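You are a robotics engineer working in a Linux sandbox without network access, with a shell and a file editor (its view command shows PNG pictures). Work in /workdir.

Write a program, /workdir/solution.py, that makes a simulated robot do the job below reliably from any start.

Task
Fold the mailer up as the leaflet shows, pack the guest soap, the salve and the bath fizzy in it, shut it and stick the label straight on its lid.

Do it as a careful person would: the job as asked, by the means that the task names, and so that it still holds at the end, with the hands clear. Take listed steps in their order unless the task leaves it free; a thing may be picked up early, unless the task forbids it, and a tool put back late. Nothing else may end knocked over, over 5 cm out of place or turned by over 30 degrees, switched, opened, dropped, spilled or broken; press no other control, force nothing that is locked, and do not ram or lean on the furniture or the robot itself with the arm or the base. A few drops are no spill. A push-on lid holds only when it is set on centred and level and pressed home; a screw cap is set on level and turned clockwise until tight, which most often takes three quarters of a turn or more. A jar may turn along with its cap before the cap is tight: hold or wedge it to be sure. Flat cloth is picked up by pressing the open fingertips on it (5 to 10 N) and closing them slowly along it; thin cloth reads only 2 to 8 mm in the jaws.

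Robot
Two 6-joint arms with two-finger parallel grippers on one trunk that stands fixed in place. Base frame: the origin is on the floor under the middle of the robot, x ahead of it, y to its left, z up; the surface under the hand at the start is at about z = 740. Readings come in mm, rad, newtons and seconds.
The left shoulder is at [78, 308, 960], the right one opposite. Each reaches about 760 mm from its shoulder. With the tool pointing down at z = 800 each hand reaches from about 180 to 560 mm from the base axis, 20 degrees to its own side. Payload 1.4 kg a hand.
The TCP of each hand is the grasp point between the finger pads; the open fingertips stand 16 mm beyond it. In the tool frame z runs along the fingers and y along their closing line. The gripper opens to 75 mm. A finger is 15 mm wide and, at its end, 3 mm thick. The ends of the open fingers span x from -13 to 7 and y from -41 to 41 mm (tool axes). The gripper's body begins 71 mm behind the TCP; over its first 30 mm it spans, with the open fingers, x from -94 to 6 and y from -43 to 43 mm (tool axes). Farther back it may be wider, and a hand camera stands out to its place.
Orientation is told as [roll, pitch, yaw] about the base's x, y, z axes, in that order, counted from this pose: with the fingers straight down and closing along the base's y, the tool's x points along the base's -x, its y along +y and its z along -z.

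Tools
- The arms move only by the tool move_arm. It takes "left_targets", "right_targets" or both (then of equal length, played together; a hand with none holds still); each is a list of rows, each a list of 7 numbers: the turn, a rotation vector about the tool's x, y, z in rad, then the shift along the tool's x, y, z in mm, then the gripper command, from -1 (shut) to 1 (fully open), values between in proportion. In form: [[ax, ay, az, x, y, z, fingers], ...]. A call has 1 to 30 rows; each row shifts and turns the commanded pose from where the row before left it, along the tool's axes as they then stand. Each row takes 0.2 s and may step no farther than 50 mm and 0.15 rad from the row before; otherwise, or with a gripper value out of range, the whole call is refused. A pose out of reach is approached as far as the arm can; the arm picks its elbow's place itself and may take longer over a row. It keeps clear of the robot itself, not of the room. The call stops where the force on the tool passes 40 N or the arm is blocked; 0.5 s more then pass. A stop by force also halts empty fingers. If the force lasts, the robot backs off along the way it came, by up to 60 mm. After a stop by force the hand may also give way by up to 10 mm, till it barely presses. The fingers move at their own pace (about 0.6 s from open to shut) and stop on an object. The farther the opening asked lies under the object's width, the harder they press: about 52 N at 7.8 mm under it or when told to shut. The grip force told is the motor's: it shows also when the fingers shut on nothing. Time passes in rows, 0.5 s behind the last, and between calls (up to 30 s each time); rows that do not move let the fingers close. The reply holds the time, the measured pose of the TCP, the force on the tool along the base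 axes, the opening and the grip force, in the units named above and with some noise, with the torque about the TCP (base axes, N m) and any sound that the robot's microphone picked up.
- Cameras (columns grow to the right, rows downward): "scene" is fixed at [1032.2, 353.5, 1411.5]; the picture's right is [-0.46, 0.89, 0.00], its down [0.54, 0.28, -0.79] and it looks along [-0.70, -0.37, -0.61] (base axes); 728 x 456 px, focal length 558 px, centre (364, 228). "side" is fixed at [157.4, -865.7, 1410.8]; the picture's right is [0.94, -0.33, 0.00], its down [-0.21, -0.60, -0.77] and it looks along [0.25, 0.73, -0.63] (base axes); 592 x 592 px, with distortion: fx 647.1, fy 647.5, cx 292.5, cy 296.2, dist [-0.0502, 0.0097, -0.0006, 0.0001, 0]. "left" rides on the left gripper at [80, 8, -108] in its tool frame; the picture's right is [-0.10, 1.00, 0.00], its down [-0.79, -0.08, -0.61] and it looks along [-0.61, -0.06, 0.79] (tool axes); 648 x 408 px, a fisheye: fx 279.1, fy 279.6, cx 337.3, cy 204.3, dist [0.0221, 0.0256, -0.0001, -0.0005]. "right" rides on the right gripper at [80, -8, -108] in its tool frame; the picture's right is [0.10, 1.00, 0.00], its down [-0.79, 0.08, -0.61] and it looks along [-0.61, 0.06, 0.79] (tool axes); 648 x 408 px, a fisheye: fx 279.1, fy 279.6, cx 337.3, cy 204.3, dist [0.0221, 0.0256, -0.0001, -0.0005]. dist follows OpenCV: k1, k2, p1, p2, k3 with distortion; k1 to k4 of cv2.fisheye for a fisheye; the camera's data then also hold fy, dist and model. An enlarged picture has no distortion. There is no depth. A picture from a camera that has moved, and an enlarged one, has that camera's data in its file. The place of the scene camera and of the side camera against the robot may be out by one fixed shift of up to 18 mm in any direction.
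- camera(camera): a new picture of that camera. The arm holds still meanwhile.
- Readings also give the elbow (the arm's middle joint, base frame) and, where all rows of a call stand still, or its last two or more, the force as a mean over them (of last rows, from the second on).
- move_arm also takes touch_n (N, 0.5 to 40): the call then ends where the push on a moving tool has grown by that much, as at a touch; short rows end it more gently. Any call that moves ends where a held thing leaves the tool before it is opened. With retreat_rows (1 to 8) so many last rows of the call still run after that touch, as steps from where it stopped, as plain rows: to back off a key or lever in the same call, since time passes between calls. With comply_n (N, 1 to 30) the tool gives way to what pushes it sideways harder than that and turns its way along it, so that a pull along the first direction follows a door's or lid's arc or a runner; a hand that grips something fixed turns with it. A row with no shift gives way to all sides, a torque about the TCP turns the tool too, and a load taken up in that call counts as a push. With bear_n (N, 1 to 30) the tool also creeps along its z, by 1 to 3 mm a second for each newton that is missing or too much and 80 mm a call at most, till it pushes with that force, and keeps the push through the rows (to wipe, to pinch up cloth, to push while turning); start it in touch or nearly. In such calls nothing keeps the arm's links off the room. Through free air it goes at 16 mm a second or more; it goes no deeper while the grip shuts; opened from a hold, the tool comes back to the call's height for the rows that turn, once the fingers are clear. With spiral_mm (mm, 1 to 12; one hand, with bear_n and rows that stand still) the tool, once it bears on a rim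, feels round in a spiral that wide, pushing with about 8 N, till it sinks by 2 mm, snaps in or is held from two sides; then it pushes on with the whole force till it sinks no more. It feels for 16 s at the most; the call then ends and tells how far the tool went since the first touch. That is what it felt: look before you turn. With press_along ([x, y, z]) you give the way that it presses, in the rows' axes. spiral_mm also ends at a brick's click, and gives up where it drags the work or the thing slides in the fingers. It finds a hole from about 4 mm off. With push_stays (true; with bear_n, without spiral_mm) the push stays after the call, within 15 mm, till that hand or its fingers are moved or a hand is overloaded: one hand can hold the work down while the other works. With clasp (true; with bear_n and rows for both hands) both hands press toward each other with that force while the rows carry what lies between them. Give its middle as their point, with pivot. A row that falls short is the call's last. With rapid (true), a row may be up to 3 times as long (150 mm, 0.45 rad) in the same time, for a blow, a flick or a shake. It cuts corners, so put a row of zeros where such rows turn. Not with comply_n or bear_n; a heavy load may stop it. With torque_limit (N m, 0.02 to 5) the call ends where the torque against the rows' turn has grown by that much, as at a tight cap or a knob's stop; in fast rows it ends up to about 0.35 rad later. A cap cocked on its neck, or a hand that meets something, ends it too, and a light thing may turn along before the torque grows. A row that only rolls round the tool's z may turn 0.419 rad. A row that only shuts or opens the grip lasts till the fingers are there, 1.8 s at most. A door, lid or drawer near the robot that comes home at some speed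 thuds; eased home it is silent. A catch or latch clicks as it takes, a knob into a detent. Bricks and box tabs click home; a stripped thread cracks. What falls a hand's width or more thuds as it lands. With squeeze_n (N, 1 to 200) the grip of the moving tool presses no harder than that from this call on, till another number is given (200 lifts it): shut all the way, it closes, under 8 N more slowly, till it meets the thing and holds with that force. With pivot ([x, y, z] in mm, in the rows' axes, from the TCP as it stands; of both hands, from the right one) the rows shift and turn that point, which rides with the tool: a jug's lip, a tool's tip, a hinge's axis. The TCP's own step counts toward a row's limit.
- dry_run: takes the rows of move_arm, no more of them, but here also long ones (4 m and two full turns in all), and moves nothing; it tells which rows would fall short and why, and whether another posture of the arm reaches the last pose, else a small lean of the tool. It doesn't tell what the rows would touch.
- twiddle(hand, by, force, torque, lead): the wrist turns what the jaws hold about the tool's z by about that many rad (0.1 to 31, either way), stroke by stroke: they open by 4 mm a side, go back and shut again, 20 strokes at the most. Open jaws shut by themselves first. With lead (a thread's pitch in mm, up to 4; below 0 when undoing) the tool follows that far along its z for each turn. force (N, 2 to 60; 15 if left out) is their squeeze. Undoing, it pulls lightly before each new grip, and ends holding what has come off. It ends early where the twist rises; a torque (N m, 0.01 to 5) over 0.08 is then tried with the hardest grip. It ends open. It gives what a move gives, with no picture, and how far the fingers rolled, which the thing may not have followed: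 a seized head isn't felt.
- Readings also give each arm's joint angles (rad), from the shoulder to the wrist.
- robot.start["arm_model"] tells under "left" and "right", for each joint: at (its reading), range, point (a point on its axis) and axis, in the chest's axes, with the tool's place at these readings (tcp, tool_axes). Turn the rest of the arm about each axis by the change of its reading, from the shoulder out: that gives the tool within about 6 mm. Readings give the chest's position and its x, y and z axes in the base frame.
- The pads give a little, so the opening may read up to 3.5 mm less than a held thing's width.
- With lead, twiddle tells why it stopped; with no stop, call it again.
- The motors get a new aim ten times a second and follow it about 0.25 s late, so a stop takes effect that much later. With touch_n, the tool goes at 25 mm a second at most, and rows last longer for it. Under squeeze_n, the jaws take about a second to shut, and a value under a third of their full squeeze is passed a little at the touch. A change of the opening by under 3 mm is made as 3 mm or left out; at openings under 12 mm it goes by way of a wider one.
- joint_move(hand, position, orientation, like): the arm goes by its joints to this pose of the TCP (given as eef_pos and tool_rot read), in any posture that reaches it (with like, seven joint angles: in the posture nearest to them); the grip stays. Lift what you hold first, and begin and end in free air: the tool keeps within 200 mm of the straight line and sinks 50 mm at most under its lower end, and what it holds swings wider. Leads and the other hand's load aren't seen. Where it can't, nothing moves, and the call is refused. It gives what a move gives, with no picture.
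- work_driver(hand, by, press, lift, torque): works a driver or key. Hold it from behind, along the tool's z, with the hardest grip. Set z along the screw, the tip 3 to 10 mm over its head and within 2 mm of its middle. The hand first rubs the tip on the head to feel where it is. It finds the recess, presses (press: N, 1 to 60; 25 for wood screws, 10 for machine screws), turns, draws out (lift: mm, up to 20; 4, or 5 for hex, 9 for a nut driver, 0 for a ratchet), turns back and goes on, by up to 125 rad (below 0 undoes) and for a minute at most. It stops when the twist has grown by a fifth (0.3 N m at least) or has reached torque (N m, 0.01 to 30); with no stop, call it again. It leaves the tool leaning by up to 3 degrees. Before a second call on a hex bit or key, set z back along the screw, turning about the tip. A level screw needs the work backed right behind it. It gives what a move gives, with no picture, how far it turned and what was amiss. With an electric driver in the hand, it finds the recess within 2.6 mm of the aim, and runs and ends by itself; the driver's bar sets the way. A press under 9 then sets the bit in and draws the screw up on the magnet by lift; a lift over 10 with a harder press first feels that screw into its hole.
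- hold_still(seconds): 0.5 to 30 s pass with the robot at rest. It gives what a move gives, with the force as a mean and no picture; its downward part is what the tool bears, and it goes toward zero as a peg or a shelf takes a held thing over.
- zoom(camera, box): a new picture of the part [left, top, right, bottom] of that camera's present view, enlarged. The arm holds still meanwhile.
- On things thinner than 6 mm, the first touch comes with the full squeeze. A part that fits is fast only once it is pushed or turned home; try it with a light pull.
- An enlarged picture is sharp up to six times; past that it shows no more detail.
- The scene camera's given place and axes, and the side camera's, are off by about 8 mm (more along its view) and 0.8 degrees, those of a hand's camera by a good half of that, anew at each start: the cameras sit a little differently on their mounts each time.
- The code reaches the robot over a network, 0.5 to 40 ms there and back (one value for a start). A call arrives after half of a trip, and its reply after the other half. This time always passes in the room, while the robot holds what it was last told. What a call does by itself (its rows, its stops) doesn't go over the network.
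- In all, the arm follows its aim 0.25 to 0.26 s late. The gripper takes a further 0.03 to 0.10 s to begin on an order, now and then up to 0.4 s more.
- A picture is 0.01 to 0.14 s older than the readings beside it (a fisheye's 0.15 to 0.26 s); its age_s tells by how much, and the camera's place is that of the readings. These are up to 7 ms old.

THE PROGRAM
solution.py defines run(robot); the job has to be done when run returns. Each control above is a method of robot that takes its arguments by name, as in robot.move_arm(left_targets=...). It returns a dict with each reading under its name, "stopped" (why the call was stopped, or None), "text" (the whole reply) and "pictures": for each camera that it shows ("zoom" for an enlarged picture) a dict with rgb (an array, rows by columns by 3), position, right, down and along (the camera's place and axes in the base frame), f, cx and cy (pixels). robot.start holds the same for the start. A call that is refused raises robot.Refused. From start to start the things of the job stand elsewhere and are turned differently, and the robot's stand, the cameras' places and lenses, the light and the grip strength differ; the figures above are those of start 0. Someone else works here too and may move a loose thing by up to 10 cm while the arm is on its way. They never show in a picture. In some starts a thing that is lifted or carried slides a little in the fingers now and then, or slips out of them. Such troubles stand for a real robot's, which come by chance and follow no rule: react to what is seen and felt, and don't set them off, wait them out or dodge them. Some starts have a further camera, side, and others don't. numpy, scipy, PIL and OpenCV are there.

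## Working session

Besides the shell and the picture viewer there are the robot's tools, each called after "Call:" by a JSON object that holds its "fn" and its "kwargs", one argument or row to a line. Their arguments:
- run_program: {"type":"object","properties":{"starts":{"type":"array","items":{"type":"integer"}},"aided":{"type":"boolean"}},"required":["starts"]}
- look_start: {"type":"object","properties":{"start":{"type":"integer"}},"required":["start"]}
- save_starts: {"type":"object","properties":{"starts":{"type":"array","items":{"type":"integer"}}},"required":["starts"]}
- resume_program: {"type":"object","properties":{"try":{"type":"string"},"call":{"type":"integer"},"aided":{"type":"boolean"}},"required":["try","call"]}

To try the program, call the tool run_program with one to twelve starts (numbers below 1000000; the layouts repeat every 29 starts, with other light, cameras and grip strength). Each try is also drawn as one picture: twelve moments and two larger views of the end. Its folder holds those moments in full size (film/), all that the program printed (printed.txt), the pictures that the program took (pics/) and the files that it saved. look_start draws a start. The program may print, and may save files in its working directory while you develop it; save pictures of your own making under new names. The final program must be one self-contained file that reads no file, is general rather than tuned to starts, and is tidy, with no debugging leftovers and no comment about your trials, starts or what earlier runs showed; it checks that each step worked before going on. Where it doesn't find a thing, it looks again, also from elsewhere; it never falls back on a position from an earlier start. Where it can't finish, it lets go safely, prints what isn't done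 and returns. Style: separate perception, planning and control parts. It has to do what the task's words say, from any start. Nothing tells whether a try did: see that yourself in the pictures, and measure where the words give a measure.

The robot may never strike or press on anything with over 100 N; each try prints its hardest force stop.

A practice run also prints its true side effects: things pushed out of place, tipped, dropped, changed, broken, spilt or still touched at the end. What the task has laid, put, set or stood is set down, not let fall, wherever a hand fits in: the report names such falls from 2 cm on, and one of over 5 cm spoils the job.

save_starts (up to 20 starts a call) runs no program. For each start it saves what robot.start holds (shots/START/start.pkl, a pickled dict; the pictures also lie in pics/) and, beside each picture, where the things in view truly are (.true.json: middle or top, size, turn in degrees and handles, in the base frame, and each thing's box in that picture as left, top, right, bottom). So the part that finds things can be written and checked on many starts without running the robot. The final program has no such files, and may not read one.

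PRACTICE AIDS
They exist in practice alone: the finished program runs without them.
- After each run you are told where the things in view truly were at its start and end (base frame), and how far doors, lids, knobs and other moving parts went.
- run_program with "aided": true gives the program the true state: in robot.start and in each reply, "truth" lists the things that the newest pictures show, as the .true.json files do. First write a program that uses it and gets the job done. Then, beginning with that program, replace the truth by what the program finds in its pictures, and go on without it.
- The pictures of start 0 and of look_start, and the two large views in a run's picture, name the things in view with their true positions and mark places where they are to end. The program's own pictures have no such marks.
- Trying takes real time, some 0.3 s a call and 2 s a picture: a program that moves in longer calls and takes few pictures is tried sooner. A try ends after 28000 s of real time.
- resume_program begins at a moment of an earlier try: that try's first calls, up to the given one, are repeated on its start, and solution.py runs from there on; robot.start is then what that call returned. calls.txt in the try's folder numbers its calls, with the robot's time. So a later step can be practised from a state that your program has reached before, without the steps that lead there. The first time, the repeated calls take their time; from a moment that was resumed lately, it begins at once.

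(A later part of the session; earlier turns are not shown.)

View /workdir/tmp/m.png

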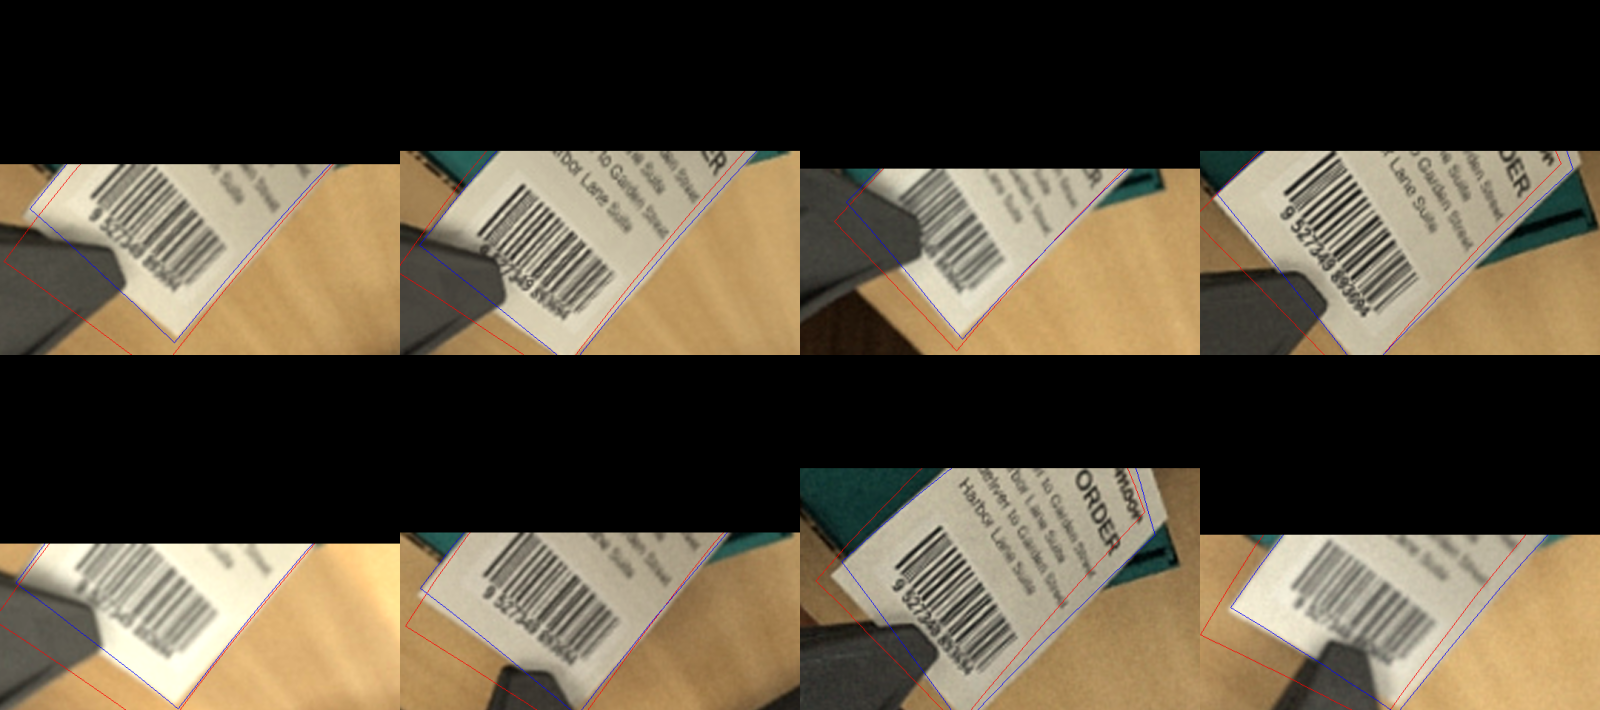

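```bash
cd /workdir && cat src/40_plan.py | sed -n 18,90p; cat src/42_room.py; grep -n "def facing_pose" -B22 -A16 src/46_goods.py
```

```text
def grip(position, heading=-90.0, lean=(0.0, 0.0)):
    """A fingertip pose.

    With the fingers straight down, `heading` is the direction (degrees from X) in which the
    camera stands out; the hand is then leant over its tips by `lean` degrees towards X and Y.
    """
    upright = np.array([[cosd(heading), sind(heading), 0], [sind(heading), -cosd(heading), 0],
                        [0, 0, -1]]).T
    return pose(position, rotation(np.radians([-lean[1], lean[0], 0])) @ upright)


def rest_pose(hand):
    return grip((290, -SIDE[hand] * 310, TABLE_Z + 220), 180)


def survey_poses(hand, blank):
    """Varied poses from which a hand's camera sees most of the flat blank."""
    side = SIDE[hand]
    x, y, _ = apply(blank, (0, 30, 0))
    frame = on_table(np.clip(x, 320, 420), y, -90)
    wishes = [(0, 30, 150, 0, (0, 0)), (60, 20, 105, 0, (40, 0)), (90, -10, 105, 60, (35, -10)),
              (0, -10, 115, 110, (10, 10)), (-40, 10, 105, 50, (-15, 0)), (0, 40, 110, 10, (0, -25)),
              (90, 30, 105, -50, (15, -10)), (60, 0, 110, -30, (20, 20)), (-30, 10, 105, 20, (30, 10))]
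    poses = []
    for aside, ahead, up, turn, lean in wishes:
        for back in range(0, 200, 20):
            wish = frame @ grip((side * (aside + back), ahead - 0.6 * back, up), -90 + side * turn,
                                (side * lean[0], lean[1]))
            if joint_margin(hand, wish) > 0.2:
                poses.append(wish)
                break
    return poses


def facing_pose(room, frame, obstacles):
    """A pose from which the left hand's camera looks at the upper face of something in the other hand."""
    def option(bearing, elevation, distance):
        aside = np.array([cosd(bearing), sind(bearing)])
        camera = frame[:3, 3] + distance * np.r_[cosd(elevation) * aside, sind(elevation)]
        tip = grip(camera, bearing, (92 - elevation) * aside) @ pose(-CAMERA_FROM_TIP)
        return min(room.space("left", tip, obstacles), 28) - bearing / 5 + elevation / 5 - distance / 20, tip

    return max(itertools.starmap(option, itertools.product(range(50, 121, 10), (45, 52, 60), (160, 185, 210))),
               key=lambda choice: choice[0])[1]


def viewing_pose(room, hand, point, obstacles, height=150):
    """A pose, about this far over the table, from which a hand's camera looks down on a point."""
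    def merit(choice):
        back, turn, pitch = choice
        tip = tip_for(*choice)
        off_axis = np.degrees(np.arccos(unit(apply(inverse(tip), point) - CAMERA_FROM_TIP) @ (-0.3, 0, 0.95)))
        return 3 * min(room.space(hand, tip, obstacles), 25) - back / 10 - abs(turn) / 10 - max(off_axis - 8, 0)

    def tip_for(back, turn, pitch):
        heading = homeward + turn
        direction = np.array([cosd(heading), sind(heading)])
        return grip((*point[:2] + back * direction, TABLE_Z + height), heading, pitch * direction)

    homeward = np.degrees(np.arctan2(*(SHOULDER * (1, SIDE[hand], 1) - point)[1::-1]))
    return tip_for(*max(itertools.product(range(-40, 241, 40), (0, -45, 45, -90, 90), range(-20, 31, 10)), key=merit))


HAND_BALLS = np.array([(86, -8, -131, 21), (40, -8, -135, 8), (-50, 0, -58, 14), (-44, 0, -135, 30),
                       (-44, 0, -175, 34), *((x, y, -92, 14) for x in (-84, -44, -4) for y in (-33, 33))])
FINGER_BALLS = np.array([(0, 0, -5, 6), (-6, 0, -18, 11), (-4, 4, -38, 10), (-29, 4, -38, 10), (-6, 10, -62, 14),
                         (-42, 8, -60, 14), (-75, 10, -74, 14)])


def arm_balls(hand, angles, opening=None, bare=0.0, load=()):
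    """Balls (x, y, z, radius) that fill an arm; with an opening also its fingers, but for `bare` mm."""
    tip, joints, axes = arm_chain(angles)
    balls = HAND_BALLS if opening is None else np.vstack(
        [HAND_BALLS] + [(FINGER_BALLS + (0, opening / 2, 0, 0)) * (1, side, 1, 1) for side in (-1, 1)])
    balls = np.vstack([balls[balls[:, 2] < -bare], *load])
    forearm = joints[3] + np.outer((0, 60, 120, 180), rotation(FOREARM_BEND * axes[2]) @ unit(joints[2] - joints[3]))
    centres = np.vstack([apply(tip, balls[:, :3]), joints[4] - 61 * axes[4], joints[2], forearm])
    return np.c_[centres * (1, SIDE[hand], 1), np.r_[balls[:, 3], 42, 72, 46, 36, 42, 76]]


def mailer_points(angles):
    frames = panel_frames(angles)
    return np.vstack([apply(frames[name], panel.samples) for name, panel in PANELS.items()])


def mailer_balls(box, angles):
    """Small balls that cover the mailer."""
    return np.pad(apply(box, mailer_points(angles)), ((0, 0), (0, 1)), constant_values=CARD)


def gap_between(balls, others):
    return (cdist(balls[:, :3], others[:, :3]) - balls[:, 3:] - others[:, 3]).min()


def box_distance(points, centre, half):
    beyond = np.abs(points - centre) - half
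    return np.linalg.norm(np.maximum(beyond, 0), axis=-1) + np.minimum(beyond.max(-1), 0)


TRUNK, SHOULDERS = ((0, 0, 821), (157, 440, 33)), ((60, 0, 905), (42, 342, 55))


class Room:
    """What stands around the mailer, as blocks: each a frame, a middle in it and half its size."""

    def __init__(self):
        self.blocks = {"trunk": (np.eye(4), *TRUNK), "unexplored": (on_table(0, 0, 0), 0, (2000, 2000, 70))}
        self.set_limit(560)
        self.table_edge = 0.0
        self.loads = {hand: [] for hand in HANDS}
        self.misread = {hand: np.zeros(3) for hand in HANDS}   # the robot keeps clear of itself by its readings

    def set_leaflet(self, foot):
        self.blocks["leaflet"] = (foot @ turn_about((0, 0, 0), RIGHTWARD, -20), (0, 200, 0), (900, 200, 400))

    def set_limit(self, y):
        self.blocks["beyond"] = (on_table(0, y + 500, 0), 0, (2000, 500, 2000))

    def furnish(self, label, goods):
        """The label lies on its feeder, and the goods on a tray beyond which the arms don't go."""
        soap, salve, fizzy = (goods[name][:2, 3] for name in GOODS)
        tray = on_table(*(0.4 * soap + 0.3 * salve + 0.3 * fizzy), np.degrees(np.arctan2(*(soap - fizzy)[::-1])) - 106)
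        del self.blocks["unexplored"]
        self.blocks["tray"] = (tray, 0, (85, 110, 15))
        self.set_limit(max(410, *apply(tray, [(*corner, 0) for corner in rectangle(85, 110)])[:, 1] + 20))
        self.set_feeder(label)

    def set_feeder(self, label):
        self.blocks |= {"feeder": (label, (0, 38, -LABEL_HEIGHT), (60, 60, 76)), "label": (label, 0, (30, 45, 1))}

    def clearance(self, points, *names):
        """How far points are from the nearest block, or from the nearest of these."""
        return np.min([box_distance((points - frame[:3, 3]) @ frame[:3, :3], middle, half)
                       for frame, middle, half in map(self.blocks.get, names or self.blocks)], 0)

    def within_bounds(self, points):
        """Whether points lie over the part of the table on which the left hand works."""
        return (self.clearance(points, "leaflet", "beyond") > 20) & (points[..., 0] > self.table_edge) & (points[..., 1] > -150)

    @contextlib.contextmanager
    def loaded(self, hand, balls):
        """Meanwhile a hand carries what these balls, in the frame of its fingertips, cover."""
        self.loads[hand] = balls
        try:
            yield
        finally:
            self.loads[hand] = []

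    def in_the_way(self, hand, tip, opening):
        """Balls round an arm that the other one has to keep off, both in truth and by the readings."""
        balls = arm_balls(hand, joint_angles(hand, tip), opening) + (0, 0, 0, 4)
        return np.vstack([balls, balls + (*(self.misread[hand] - self.misread[OTHER[hand]]), 0)])

    def free(self, hand, balls):
        body = [box_distance(balls[:, :3] + self.misread[hand], *part) for part in (TRUNK, SHOULDERS)]
        return (np.min([self.clearance(balls[:, :3]), balls[:, 2] - TABLE_Z, *body], 0) - balls[:, 3]).min()

    def margin(self, hand, tip, opening=None):
        """How much room (mm) an arm has at this pose; a degree to a joint's end counts as 2 mm."""
        angles = joint_angles(hand, tip)
        ends = 2 * np.degrees(np.r_[angles - JOINT_LOW, JOINT_HIGH - angles].min())
        if ends < 0:
            return ends - separation(as_right(hand, arm_chain(angles)[0]), tip)[0]
        ends = min(ends, 10 + spare_reach(angles))
        if opening is not None:
            ends = min(ends, self.clearance(finger_edges(tip, opening)).min() + 10)
        return min(self.free(hand, arm_balls(hand, angles)), ends)

    def space(self, hand, tip, obstacles, opening=0.0):
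        """The same, with these obstacles in the room."""
        return min(self.margin(hand, tip), gap_between(arm_balls(hand, joint_angles(hand, tip), opening), obstacles))

    def route(self, hand, start, goal, opening, obstacles, care=1):
        """Poses on a short way through the joints' space that keeps off the room and the obstacles."""
        def clearance(angles):
            balls = arm_balls(hand, angles, opening, load=self.loads[hand])
            return min(self.free(hand, balls), gap_between(balls, obstacles))

        def steps(*corners):
            return np.vstack([np.linspace(a, b, 2 + int(np.abs((b - a) * JOINT_LEVER).max() / 18))[1:]
                              for a, b in zip(corners, corners[1:])])

        first, last = (joint_angles(hand, within_reach(hand, tip)) for tip in (start, goal))
        at_first, at_last = clearance(first), clearance(last)
        detours = np.random.default_rng(0).normal(size=(150, 6)) * np.linspace(0, 160, 150)[:, None] / JOINT_LEVER
        best, least = None, np.inf
        for detour in detours:
            way = steps(first, *(np.clip(first + share * (last - first) + detour, JOINT_LOW + 0.1, JOINT_HIGH - 0.05)
                                 for share in (0.2, 0.8)), last)
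            count, lack = np.arange(len(way)), 0.0
            wanted = np.minimum(ELBOW_ROOM * care ** 0.5, np.minimum(at_first + 2 * care * count, at_last + 2 * count[::-1]) - 2)
            for index in np.argsort(count % 5, kind="stable"):
                lack += max(0.0, wanted[index] - clearance(way[index])) ** 2
                if lack >= least:
                    break
            else:
                best, least = way, lack
                if lack == 0:
                    break
        return [as_right(hand, arm_chain(angles)[0]) for angles in best[-3::-2][::-1]] + [goal]
```

```bash
cd /workdir && cat > tmp/e.py <<'E'
from rep import *
rep('src/40_plan.py','(92 - elevation)','(79 - elevation)','(160, 185, 210)','(195, 215, 235)')
rep('src/47_pack.py','pose((21, 0, 60))','pose((21, 1, 60))',
'''    around = holding_label(*hold, 28).but((0, -2, -5))
    pinch = holding_label(*hold).but((0, 0, 2))
    return [around.but((0, -30, 8)),''','''    around = holding_label(*hold, 28).but((0, 3, -5))
    pinch = holding_label(*hold).but((0, 4, 2))
    return [around.but((0, -35, 8)),''')
rep('src/45_folds.py','''(80, 78, 48, 0, 5),
        (91, 80, 48, 0, 6), (91, 80, 48, 0, 22))]''','''(80, 78, 52, 0, 5),
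        (91, 80, 64, 0, 6), (91, 80, 64, 0, 22))]


def press_lid(angle):
    """Shut fingertips press the lid home near its front edge."""
    touch = pressing_lid(angle, 92)
    return [touch.but((0, 0, 45)), touch.but((0, 0, 5)), pressing_lid(91, 95, newtons=4), pressing_lid(91, 95, newtons=22)]''')
rep('src/60_job.py','''        self.withdraw("right", (0, 0, 10), (0, 0, 110))
        self.angles |= {"lid": 90, "tuck": 115}
        self.observe(None, "lid")
        require(self.angles["lid"] > 74, "the lid doesn't stay shut")
        self.rest("right")
''','''        self.withdraw("right", (0, 0, 10), (0, 0, 110))
        self.angles |= {"lid": 90, "tuck": 115}

    def press_lid_home(self):
        self.observe("right", "lid")
        for _ in attempts("the lid doesn't stay shut"):
            require(self.angles["lid"] > 55, "the tuck has sprung out of the box")
            self.go("right", press_lid(self.angles["lid"]))
            self.rig.wait(3)
            self.withdraw("right", (0, 0, 10), (0, 0, 110))
            self.angles["lid"] = 90
            self.observe(None, "lid")
            if self.angles["lid"] > 75:
                break
        self.rest("right")
''','Job.shut_lid)','Job.shut_lid, Job.press_lid_home)',
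'''        self.observe(None, "lid")
        seen = fit_thing(self.mailer_views().values(), "loose label", self.box @ LABEL_SPOT)
''','''
    def check_label(self):
        spot = apply(self.box, LABEL_SPOT[:3, 3])
        self.travel({"right": viewing_pose(self.room, "right", spot, self.obstacles("right"), 170)})
        self.observe("right")
        seen = fit_thing([self.look("right")], "loose label", self.box @ LABEL_SPOT)
        self.rest("right")
''','(Job.stick_label,)','(Job.stick_label, Job.check_label)')
E
./py tmp/e.py; cat src/34_folded.py; cat src/46_goods.py
```

```text
class BlankEdges:
    """Points along the edges of the blank's panels, and which of them a camera can see."""

    ORIGIN = np.array([-240, -130])

    def __init__(self):
        self.map = np.full((420, 480), -1, np.int16)
        loops = [(0, slot[::int(np.sign(slot[0].prod()))][::-1]) for slot in SLOTS]
        for index, panel in enumerate(PANELS.values()):
            cv2.fillPoly(self.map, [np.round(panel.outline - self.ORIGIN).astype(np.int32)], index)
            loops.append((index, panel.outline))
        rims = [rim(loop, 0, 6) for _, loop in loops]
        steps = np.vstack([np.roll(points, -1, 0) - points for points in rims])
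        self.panel = np.repeat([index for index, _ in loops], [len(points) for points in rims])
        self.points, self.along = np.vstack(rims) + steps / 2, unit(steps)

    def seen_from(self, view, frames):
        """The panel, the place on the face that looks at the camera and the normal in the picture, for open edges."""
        eyes = np.array([apply(inverse(frame), view.pose[:3, 3]) for frame in frames])
        facing = unit(eyes[self.panel] - self.points - (0, 0, CARD / 2))[:, 2:]
        points = self.points + (facing > 0) * (0, 0, CARD)
        here, further, outside = (carried(frames[self.panel], points + shift)
                                  for shift in (0, self.along, 2.5 * np.cross(self.along, (0, 0, 1))))
        pixels = view.pixels(here)
        seen = view.shows(pixels) & (np.abs(facing[:, 0]) > 0.1)
        for index, (frame, eye) in enumerate(zip(frames, eyes)):
            rays = apply(inverse(frame), outside) - eye
            share = (CARD / 2 - eye[2]) / (rays[:, 2] + 1e-9)
            cells = np.clip(np.round((eye + share[:, None] * rays)[:, :2] - self.ORIGIN), 0, (479, 419)).astype(int)
            seen &= (self.map[cells[:, 1], cells[:, 0]] != index) | (share < 0) | ((share - 1) * np.linalg.norm(rays, axis=1) > 8)
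        normals = unit(view.pixels(further) - pixels)[:, ::-1] * (-1, 1) * np.sign(facing)
        return self.panel[seen], points[seen], normals[seen]


EDGES = BlankEdges()
CREASES = ["pitch", "roll", *list(PANELS)[1:]]
PANEL_RIMS = [rim(panel.outline, CARD / 2, 25) for panel in PANELS.values()]


def carried(frames, points):
    """Each point as its own frame carries it."""
    return np.einsum("nij,nj->ni", frames[:, :3, :3], points) + frames[:, :3, 3]


class MailerFit:
    """Fits the mailer's place and creases to pictures, starting from what is expected.

    The unknowns, among them how far each camera is out, are counted in units of their likely size.
    """

    def __init__(self, views, box, angles, loose):
        self.cameras, self.views, self.box = list(views), list(views.values()), box
        self.expected = np.array([angles.get(name, 0.0) for name in CREASES])
        self.spread = np.r_[20, 20, 8, [20 if name in loose else 0.4 for name in CREASES]]
        self.camera_spread = np.repeat([(1.5, 0.005) if name in HANDS else (0.6, 0) for name in views], 3, axis=1)
        self.x = np.zeros(self.spread.size + self.camera_spread.size)
        self.silhouette = Silhouette(self.views, ("teal", "wood"))

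    def state(self, x):
        change = x[:self.spread.size] * self.spread
        return moved(self.box, *change[:3]), dict(zip(CREASES, self.expected + change[3:]))

    def frames(self, x):
        box, angles = self.state(x)
        return box @ np.array(list(panel_frames(angles).values()))

    def body(self, x):
        return [*map(apply, self.frames(x), PANEL_RIMS)]

    def cover(self, wide):
        """Roughly: the mailer is laid over as much teal and as little wood as can be."""
        def merit(x):
            return self.silhouette.score(self.body(x @ free)) - (300 if wide else 1500) * np.abs(x).sum()

        free = np.eye(self.x.size)[np.flatnonzero(self.spread > 3)]
        starts = itertools.product((0, -3, 3) if wide else (0,), repeat=3)
        self.x = max((climb(merit, np.pad(start, (0, len(free) - 3)), np.full(len(free), 0.8), 3) for start in starts),
                     key=merit) @ free

    def fits(self):
        return self.silhouette.share(self.body(self.x)) > 0.88

    def slips(self, x):
        return x[self.spread.size:].reshape(-1, 6) * self.camera_spread

    def hand_error(self, hand, tip):
        """How far a hand's fingertips lie from where they were thought to be."""
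        index = self.cameras.index(hand)
        slip = self.slips(self.x)[index]
        return slip[:3] + np.cross(slip[3:], (tip - self.views[index].pose)[:3, 3])

    def project(self, x, edges):
        frames = self.frames(x)
        for view, slip, (panels, points, *_) in zip(self.views, self.slips(x), edges):
            rays = (carried(frames[panels], points) - view.pose[:3, 3] - slip[:3]) @ rotation(slip[3:])
            yield view.pixels(view.pose[:3, 3] + rays), np.linalg.norm(rays, axis=1) / view.focal[0]

    def sharpen(self):
        """Exactly: its edges are drawn to the nearest borders of teal that face the same way."""
        borders = [np.concatenate([teal_borders(view, 3), teal_borders(view, 7), np.full((2, 1, 2), 1e4)], 1)
                   for view in self.views]
        trees = [cKDTree(np.c_[points, 12 * normals]) for points, normals in borders]
        for tolerance in (5, 4, 3, 2, 2, 1.5, 1, 1):
            edges = [EDGES.seen_from(view, self.frames(self.x)) for view in self.views]
            targets, weights = [], []
            for (pixels, scale), (*_, normals), border, tree in zip(self.project(self.x, edges), edges, borders, trees):
                nearest, facing = border[:, tree.query(np.c_[pixels, 12 * normals])[1]]
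                targets.append(nearest)
                weights.append(((facing * normals).sum(1) > 0.85)
                               / (1 + (np.linalg.norm(nearest - pixels, axis=1) * scale / (2 * tolerance)) ** 4))

            def misfit(x):
                return np.concatenate([((pixels - target) * edge[2]).sum(1) * scale * weight / tolerance ** 0.5
                                       for (pixels, scale), target, edge, weight in zip(self.project(x, edges), targets, edges, weights)] + [x])

            now = misfit(self.x)
            slopes = np.array([misfit(self.x + step) - now for step in 0.01 * np.eye(self.x.size)]).T / 0.01
            self.x = self.x - np.linalg.lstsq(slopes, now, rcond=None)[0]
        self.support = [round(w.sum()) for w in weights]
        self.doubt = np.sqrt(np.diag(np.linalg.inv(slopes.T @ slopes)))[:self.spread.size] * self.spread
        self.debug = edges, weights


BERTHS = ((0, (33, 33)), (54, (0, 20)), (-53, (16, 28)))   # x in the box, and the pitches that fit there
FINGER_OUTLINE = np.array([(0, -6, 6, 2.5), (29, -34, 6, 7.5), (57, -61, 6, 19), (70, -94, 6, 24)])
FINGER_EDGES = np.array([(x, y, -up) for a, b in zip(FINGER_OUTLINE, FINGER_OUTLINE[1:])
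                         for up, rear, front, thickness in np.linspace(a, b, 5) for x in (rear, front) for y in (0, thickness)])


def finger_edges(tip, opening):
    """Points along the edges of both fingers."""
    return apply(tip, np.vstack([(FINGER_EDGES + (0, opening / 2, 0)) * (1, side, 1) for side in (-1, 1)]))


def distance_from_good(points, name, frame):
    local = apply(inverse(frame), points)
    if name != "guest soap":
        local = np.c_[np.hypot(*local[:, :2].T), np.zeros(len(local)), local[:, 2]]
    return box_distance(local, 0, GOODS[name]).min()


def holding_good(foot, heading, pitch):
    """The fingertip pose for a good that stands at `foot`; the hand leans to its camera's side."""
    return grip(np.add(foot, (0, 0, 15)), heading, pitch * np.array([cosd(heading), sind(heading)])) @ pose((2, 0, 7))


def plan_pick(room, hand, name, goods, pitches, obstacles):
    """The fingertip pose of the best hold on a good, and the nearest pitch within `pitches`."""
    def option(heading, pitch):
        tip, allowed = goods[name] @ holding_good((0, 0, 0), heading, pitch), np.clip(pitch, *pitches)
        space = min(12, room.margin(hand, tip) / 2, room.margin(hand, pose((0, 0, 70)) @ tip) / 2)
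        if space > 0:
            space = min(space, room.space(hand, tip, obstacles, 70),
                        *(distance_from_good(finger_edges(tip, 70), *good) for good in goods.items() if good[0] != name))
        return min(space, 4 * space - 12) - abs(pitch - allowed) / 4 - abs(pitch) / 100, tip, allowed

    return max((option(heading, pitch) for heading in range(0, 360, 180 if name == "guest soap" else 15)
                for pitch in range(-10, 51, 5)), key=lambda choice: choice[0])[1:]


def reachable_pitches(room, hand, box, x, pitches):
    """That part of a berth's range of pitches which leaves the arm most room."""
    choices = np.linspace(*pitches, 7)
    space = np.array([min(20, *(room.margin(hand, box @ step.pose) for step in
                                for_hand(hand, [setting_down(x, pitch).but((0, 0, up)) for up in (0, 80)])))
                      for pitch in choices])
    return choices[space > space.max() - 2][[0, -1]]


def setting_down(x, pitch):
    """The soap goes in the middle and a tin at either side, tipped so that the wrist clears the lid."""
    if x == 0:
        return Waypoint((0, 0, 0), 0).but(pose=holding_good((0, 4, CARD), -90, pitch))
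    foot = np.array([x, 8, CARD + 4])
    return Waypoint((0, 0, 0), 0).but(pose=turn_about(foot, RIGHTWARD, 10) @ holding_good(foot, 0, pitch))
```

```bash
cd /workdir && cat > tmp/e.py <<'E'
from rep import *
rep('src/60_job.py','''        self.observe("right", "lid")
        for _ in attempts("the lid doesn't stay''','''        self.observe(None, "lid")
        for _ in attempts("the lid doesn't stay''')
E
./py tmp/e.py; for d in runs/08[579]_* runs/09[13]_*; do echo "${d#runs/}: $(grep -a 'fit guest\|fit salve\|fit bath' $d/log.txt | awk '{print $NF}' | awk -F, '{ if ($1=="None" || $1*$1+$2*$2>64) printf "%s ", $0}') | $(grep -a 'observe' $d/log.txt | grep -o 'observe [a-z_]* .*moved [-0-9,]*' | awk '{split($NF,a,","); if (a[1]*a[1]+a[2]*a[2]>400 && $2!="place_blank") printf "%s:%s ", $2,$NF}') | $(grep -ac find_goods $d/log.txt) $(grep -a 'left the tool' $d/log.txt | cut -c6-10 | tr '\n' ' ')"; done
```

```text
085_start1:  |  | 4 [264] [294] 
085_start10:  |  | 2 
085_start17:  |  | 2 [280] [283] [312] 
085_start2: 3.5,10.0,0.0,0.0  |  | 3 [282] [285] 
085_start3:  |  | 2 
085_start4:  |  | 2 [289] [291] 
085_start6:  |  | 2 
085_start8:  |  | 5 
087_start10:  |  | 2 
087_start11:  |  | 2 
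087_start12:  |  | 2 
087_start13:  |  | 2 [262] [290] [293] 
087_start14:  |  | 2 [339] 
087_start15: -5.0,22.0,-5.0,0.0  |  | 4 [284] 
087_start16:  |  | 2 [292] 
087_start18:  |  | 2 [283] [313] 
087_start19:  |  | 2 
087_start6:  |  | 2 
087_start7:  |  | 4 [258] 
087_start9:  |  | 2 [285] [315] 
089_start10: 2.5,8.0,0.0,0.0  |  | 2 [251] 
089_start12:  |  | 2 [296] [499] 
089_start14:  |  | 2 
089_start18:  |  | 2 [380] [385] 
089_start19: 1.0,8.0,0.0,0.0 4.0,-10.0,0.0,0.0  |  | 9 [265] [305] [307] [341] [360] [390] 
089_start6:  |  | 2 [263] [265] [305] 
089_start7:  |  | 4 
089_start9:  |  | 2 [264] 
091_start18:  |  | 2 [295] [334] [337] 
091_start19: 16.0,-0.5,-2.0,0.0 -25.5,2.0,-1.0,0.0 -18.5,0.5,3.5,0.0  |  | 6 [275] [278] [319] [341] [545] [546] 
091_start29:  |  | 2 [276] [322] 
091_start31:  |  | 3 
091_start32:  |  | 2 
091_start33:  |  | 2 
091_start36:  |  | 2 
091_start40:  |  | 4 [259] [262] 
091_start41:  |  | 6 
091_start43:  |  | 2 [261] [263] [302] [490] 
091_start44: -7.0,19.0,-6.0,0.0  |  | 4 [291] [294] [336] [338] [339] 
091_start45:  |  | 2 
093_start19: -2.0,12.5,0.0,0.0 2.5,8.0,0.0,0.0  |  | 2 [275] [316] 
093_start29:  |  | 4 [282] [283] [328] [352] [541] 
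093_start31:  |  | 7 [289] [332] [334] [336] [398] [420] [583] 
093_start32: -14.0,0.0,-1.5,0.0  |  | 2 [262] [303] 
093_start34: 7.0,7.0,6.5,0.0  |  | 2 [282] [284] [324] [327] [511] 
093_start36:  |  | 2 
093_start38:  |  | 2 [275] 
093_start41:  |  | 5 
093_start44: -2.5,9.0,0.0,0.0  |  | 2 [288] [291] [292] [354] 
093_start45: -5.5,9.0,-1.0,0.0  |  | 2 [274] [277] [321] 
093_start46:  |  | 2 [281] 
093_start48:  |  | 2 
```

```bash
cd /workdir
python build.py exp/all.py
```

```text
(no output)
```

Call:
{"fn": "run_program", "kwargs": {
  "starts": [36,48,30,35,37,39,42,47,58,60,61,62],
  "aided": true
}}

```text
start 36: the program ran to its end; ended at 505 s after 332 calls; force stops 0; side effects: wj mailer left front ear is still touched; wj mailer right side is still touched; wj mailer right inner is still touched; picture: runs/095_start36/film.png
truly, at the start (base frame, mm): mailer middle [421.0, -42.0, 741.0], turned -95.0 degrees; guest soap middle [693.0, 312.0, 757.0], turned -30.0 degrees; mailer inside top [425.0, -43.0, 743.0], turned -95.0 degrees; salve middle [627.0, 271.0, 756.0], turned -38.0 degrees; bath fizzy middle [657.0, 196.0, 756.0], turned 147.0 degrees; label middle [602.0, -473.0, 815.0], turned -65.0 degrees; mailer right front ear middle [328.0, -155.0, 741.0], turned to -0.0 degrees (shut 90.0, open 0.0); mailer right outer wall middle [411.0, -170.0, 741.0], turned to -0.0 degrees (shut 90.0, open 0.0); mailer front wall middle [337.0, -36.0, 741.0], turned to 0.0 degrees (shut 90.0, open 0.0); mailer right wall top middle [409.0, -202.0, 741.0], turned to 0.0 degrees (shut 90.0, open 0.0); mailer right inner wall middle [406.0, -234.0, 741.0], turned to 0.0 degrees (shut 90.0, open 0.0); mailer left inner wall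 middle [437.0, 149.0, 741.0], turned to 0.0 degrees (shut 90.0, open 0.0); mailer left front ear middle [347.0, 84.0, 741.0], turned to -0.0 degrees (shut 90.0, open 0.0); mailer left wall top middle [434.0, 117.0, 741.0], turned to 0.0 degrees (shut 90.0, open 0.0); mailer right back ear middle [496.0, -169.0, 741.0], turned to 0.0 degrees (shut 90.0, open 0.0); mailer left outer wall middle [432.0, 85.0, 741.0], turned to -0.0 degrees (shut 90.0, open 0.0)
truly, at the end (base frame, mm): mailer middle [382.0, -45.0, 743.0], turned -94.0 degrees; guest soap middle [693.0, 312.0, 757.0], turned -30.0 degrees; mailer inside top [386.0, -45.0, 744.0], turned -94.0 degrees; salve middle [627.0, 271.0, 756.0], turned -38.0 degrees; bath fizzy middle [657.0, 196.0, 756.0], turned 147.0 degrees; label middle [602.0, -473.0, 815.0], turned -65.0 degrees; mailer right front ear middle [343.0, -137.0, 772.0], turned to 89.6 degrees (shut 90.0, open 0.0); mailer left front ear middle [356.0, 53.0, 770.0], turned to 89.5 degrees (shut 90.0, open 0.0); mailer right inner wall middle [375.0, -136.0, 773.0], turned to 92.2 degrees (shut 90.0, open 0.0); mailer right outer wall middle [374.0, -143.0, 773.0], turned to 90.0 degrees (shut 90.0, open 0.0); mailer right wall top middle [374.0, -139.0, 802.0], turned to 88.3 degrees (shut 90.0, open 0.0); mailer left outer wall middle [390.0, 79.0, 756.0], turned to 29.1 degrees (shut 90.0, open 0.0); mailer right back ear middle [407.0, -142.0, 773.0], turned to 89.6 degrees (shut 90.0, open 0.0); mailer left back ear middle [421.0, 52.0, 771.0], turned to 79.6 degrees (shut 90.0, open 0.0); mailer left wall top middle [392.0, 107.0, 772.0], turned to 5.2 degrees (shut 90.0, open 0.0); mailer left inner wall middle [393.0, 131.0, 793.0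], turned to 7.9 degrees (shut 90.0, open 0.0)
truly, parts that move: mailer right front ear turns from 90 (shut) to 0 (open) degrees: -0 at the start, -0 to 154 on the way, 89.6 at the end; mailer right outer wall turns from 90 (shut) to 0 (open) degrees: -0 at the start, -5.9 to 90.5 on the way, 90 at the end; mailer front wall turns from 90 (shut) to 0 (open) degrees: 0 at the start, 0 to 96.1 on the way, 88.7 at the end; mailer right wall top turns from 90 (shut) to 0 (open) degrees: 0 at the start, -1.9 to 99.3 on the way, 88.3 at the end; mailer right inner wall turns from 90 (shut) to 0 (open) degrees: 0 at the start, -1.3 to 102.8 on the way, 92.2 at the end; mailer left inner wall turns from 90 (shut) to 0 (open) degrees: 0 at the start, -1.5 to 22.2 on the way, 7.9 at the end; mailer left front ear turns from 90 (shut) to 0 (open) degrees: -0 at the start, -0 to 148.5 on the way, 89.5 at the end; mailer left wall top turns from 90 (shut) to 0 (open) degrees: 0 at the start, -2.1 to 17.5 on the way, 5.2 at the end

start 48: the program ran to its end; ended at 896 s after 574 calls; force stops 0; side effects: none; picture: runs/095_start48/film.png
truly, at the start (base frame, mm): mailer middle [291.0, -41.0, 741.0], turned -114.0 degrees; guest soap middle [468.0, 233.0, 757.0], turned 118.0 degrees; mailer inside top [295.0, -42.0, 743.0], turned -114.0 degrees; salve middle [546.0, 233.0, 756.0], turned 110.0 degrees; bath fizzy middle [560.0, 312.0, 756.0], turned -65.0 degrees; label middle [415.0, -429.0, 815.0], turned -118.0 degrees; body lotion bottle middle [267.0, 614.0, 842.0], turned 1.0 degrees; mailer back wall middle [370.0, -76.0, 741.0], turned to -0.0 degrees (shut 90.0, open 0.0); mailer right back ear middle [319.0, -184.0, 741.0],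 turned to 0.0 degrees (shut 90.0, open 0.0); body lotion bottle middle [149.0, 616.0, 842.0], turned 0.0 degrees; mailer right outer wall middle [239.0, -157.0, 741.0], turned to -0.0 degrees (shut 90.0, open 0.0); body lotion bottle middle [383.0, 611.0, 842.0], turned -2.0 degrees; body lotion bottle middle [209.0, 656.0, 842.0], turned 7.0 degrees; mailer right wall top middle [226.0, -186.0, 741.0], turned to 0.0 degrees (shut 90.0, open 0.0); mailer lid middle [446.0, -110.0, 741.0], turned to -0.0 degrees (shut 90.0, open 0.0); body lotion bottle middle [326.0, 656.0, 842.0], turned 4.0 degrees
truly, at the end (base frame, mm): mailer middle [396.0, -18.0, 741.0], turned -88.0 degrees; label middle [400.0, -42.0, 799.0], turned -87.0 degrees; mailer right wall top middle [399.0, -113.0, 800.0], turned to 81.9 degrees (shut 90.0, open 0.0); label feeder middle [449.0, -446.0, 777.0], turned -118.0 degrees; mailer right front ear middle [367.0, -114.0, 770.0], turned to 89.5 degrees (shut 90.0, open 0.0); mailer right outer wall middle [399.0, -116.0, 771.0], turned to 89.6 degrees (shut 90.0, open 0.0); mailer right inner wall middle [398.0, -109.0, 772.0], turned to 97.3 degrees (shut 90.0, open 0.0); mailer right lid wing middle [399.0, -104.0, 776.0], turned to 91.1 degrees (shut 90.0, open 0.0); mailer left wall top middle [393.0, 77.0, 800.0], turned to 80.7 degrees (shut 90.0, open 0.0); mailer left front ear middle [361.0, 76.0, 770.0], turned to 89.5 degrees (shut 90.0, open 0.0); mailer left outer wall middle [392.0, 81.0, 771.0], turned to 89.6 degrees (shut 90.0, open 0.0); gift order tray middle [519.0, 272.0, 747.0], turned 111.0 degrees; mailer left inner wall middle [393.0, 74.0, 772.0], turned to 98.5 degrees (shut 90.0, open 0.0); mailer left lid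 wing middle [393.0, 70.0, 776.0], turned to 89.2 degrees (shut 90.0, open 0.0); body lotion bottle middle [267.0, 614.0, 842.0], turned 1.0 degrees; body wash bottle middle [268.0, 618.0, 1155.0], turned -3.0 degrees
truly, parts that move: mailer back wall turns from 90 (shut) to 0 (open) degrees: -0 at the start, -0 to 91.3 on the way, 91.3 at the end; mailer right back ear turns from 90 (shut) to 0 (open) degrees: 0 at the start, 0 to 134.3 on the way, 89.5 at the end; mailer right outer wall turns from 90 (shut) to 0 (open) degrees: -0 at the start, -5.7 to 90.4 on the way, 89.6 at the end; mailer right wall top turns from 90 (shut) to 0 (open) degrees: 0 at the start, -1.9 to 99.4 on the way, 81.9 at the end; mailer lid turns from 90 (shut) to 0 (open) degrees: -0 at the start, -1.3 to 91.1 on the way, 91.1 at the end; mailer right inner wall turns from 90 (shut) to 0 (open) degrees: 0 at the start, -1.3 to 108.4 on the way, 97.3 at the end; mailer right lid wing turns from 90 (shut) to 0 (open) degrees: 0 at the start, -11.1 to 156.3 on the way, 91.1 at the end; mailer left inner wall turns from 90 (shut) to 0 (open) degrees: 0 at the start, -1.7 to 110.4 on the way, 98.5 at the end

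start 30: the program ran to its end; ended at 866 s after 577 calls; force stops 0; side effects: none; picture: runs/095_start30/film.png
truly, at the start (base frame, mm): mailer middle [418.0, -62.0, 741.0], turned -76.0 degrees; guest soap middle [462.0, 316.0, 757.0], turned 133.0 degrees; mailer inside top [422.0, -61.0, 743.0], turned -76.0 degrees; salve middle [537.0, 336.0, 756.0], turned 125.0 degrees; bath fizzy middle [530.0, 417.0, 756.0], turned -50.0 degrees; label middle [507.0, -433.0, 815.0], turned -101.0 degrees; body lotion bottle middle [249.0, 666.0, 842.0], turned 0.0 degrees; body lotion bottle middle [132.0, 661.0, 842.0], turned 1.0 degrees; body lotion bottle middle [367.0, 664.0, 842.0], turned 1.0 degrees; body wash bottle middle [249.0, 668.0, 1155.0], turned 3.0 degrees; body lotion bottle middle [309.0, 706.0, 842.0], turned 7.0 degrees; body wash bottle middle [133.0, 669.0, 1155.0], turned 0.0 degrees; body wash bottle middle [368.0, 668.0, 1155.0], turned -3.0 degrees; body wash bottle middle [191.0, 713.0, 1155.0], turned 1.0 degrees; body wash bottle middle [308.0, 713.0, 1155.0], turned -1.0 degrees; body lotion bottle middle [74.0, 706.0, 842.0], turned 5.0 degrees
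truly, at the end (base frame, mm): mailer middle [381.0, -1.0, 741.0], turned -91.0 degrees; label middle [382.0, -26.0, 799.0], turned -88.0 degrees; mailer left wall top middle [383.0, 94.0, 800.0], turned to 80.5 degrees (shut 90.0, open 0.0); mailer right wall top middle [379.0, -96.0, 800.0], turned to 80.4 degrees (shut 90.0, open 0.0); mailer left front ear middle [351.0, 95.0, 770.0], turned to 89.5 degrees (shut 90.0, open 0.0); mailer right front ear middle [347.0, -95.0, 770.0], turned to 89.5 degrees (shut 90.0, open 0.0); mailer left outer wall middle [383.0, 98.0, 771.0], turned to 89.6 degrees (shut 90.0, open 0.0); mailer right outer wall middle [379.0, -99.0, 771.0], turned to 89.6 degrees (shut 90.0, open 0.0); mailer left inner wall middle [383.0, 90.0, 772.0], turned to 98.7 degrees (shut 90.0, open 0.0); mailer left lid wing middle [383.0, 86.0, 776.0], turned to 89.8 degrees (shut 90.0, open 0.0); mailer right inner wall middle [379.0, -92.0, 772.0], turned to 98.8 degrees (shut 90.0, open 0.0); mailer right lid wing middle [380.0, -88.0, 776.0], turned to 90.8 degrees (shut 90.0, open 0.0); gift order tray middle [504.0, 352.0, 747.0], turned 130.0 degrees; label feeder middle [544.0, -441.0, 777.0], turned -101.0 degrees; mailer lid middle [381.0, -1.0, 797.0], turned to 91.1 degrees (shut 90.0, open 0.0); mailer front wall middle [324.0, 0.0, 770.0], turned to 89.2 degrees (shut 90.0, open 0.0)
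truly, parts that move: mailer right front ear turns from 90 (shut) to 0 (open) degrees: -0 at the start, -0 to 155.3 on the way, 89.5 at the end; mailer right inner wall turns from 90 (shut) to 0 (open) degrees: 0 at the start, -1.1 to 103.5 on the way, 98.8 at the end; mailer right wall top turns from 90 (shut) to 0 (open) degrees: 0 at the start, -1.7 to 95 on the way, 80.4 at the end; mailer left inner wall turns from 90 (shut) to 0 (open) degrees: 0 at the start, -1.6 to 108.2 on the way, 98.7 at the end; mailer right outer wall turns from 90 (shut) to 0 (open) degrees: -0 at the start, -5.4 to 90.4 on the way, 89.6 at the end; mailer left wall top turns from 90 (shut) to 0 (open) degrees: 0 at the start, -2.2 to 99.2 on the way, 80.5 at the end; mailer front wall turns from 90 (shut) to 0 (open) degrees: 0 at the start, 0 to 96.1 on the way, 89.2 at the end; mailer left outer wall turns from 90 (shut) to 0 (open) degrees: -0 at the start, -7.3 to 90.4 on the way, 89.6 at the end

start 35: the program ran to its end; ended at 907 s after 614 calls; force stops 0; side effects: none; picture: runs/095_start35/film.png
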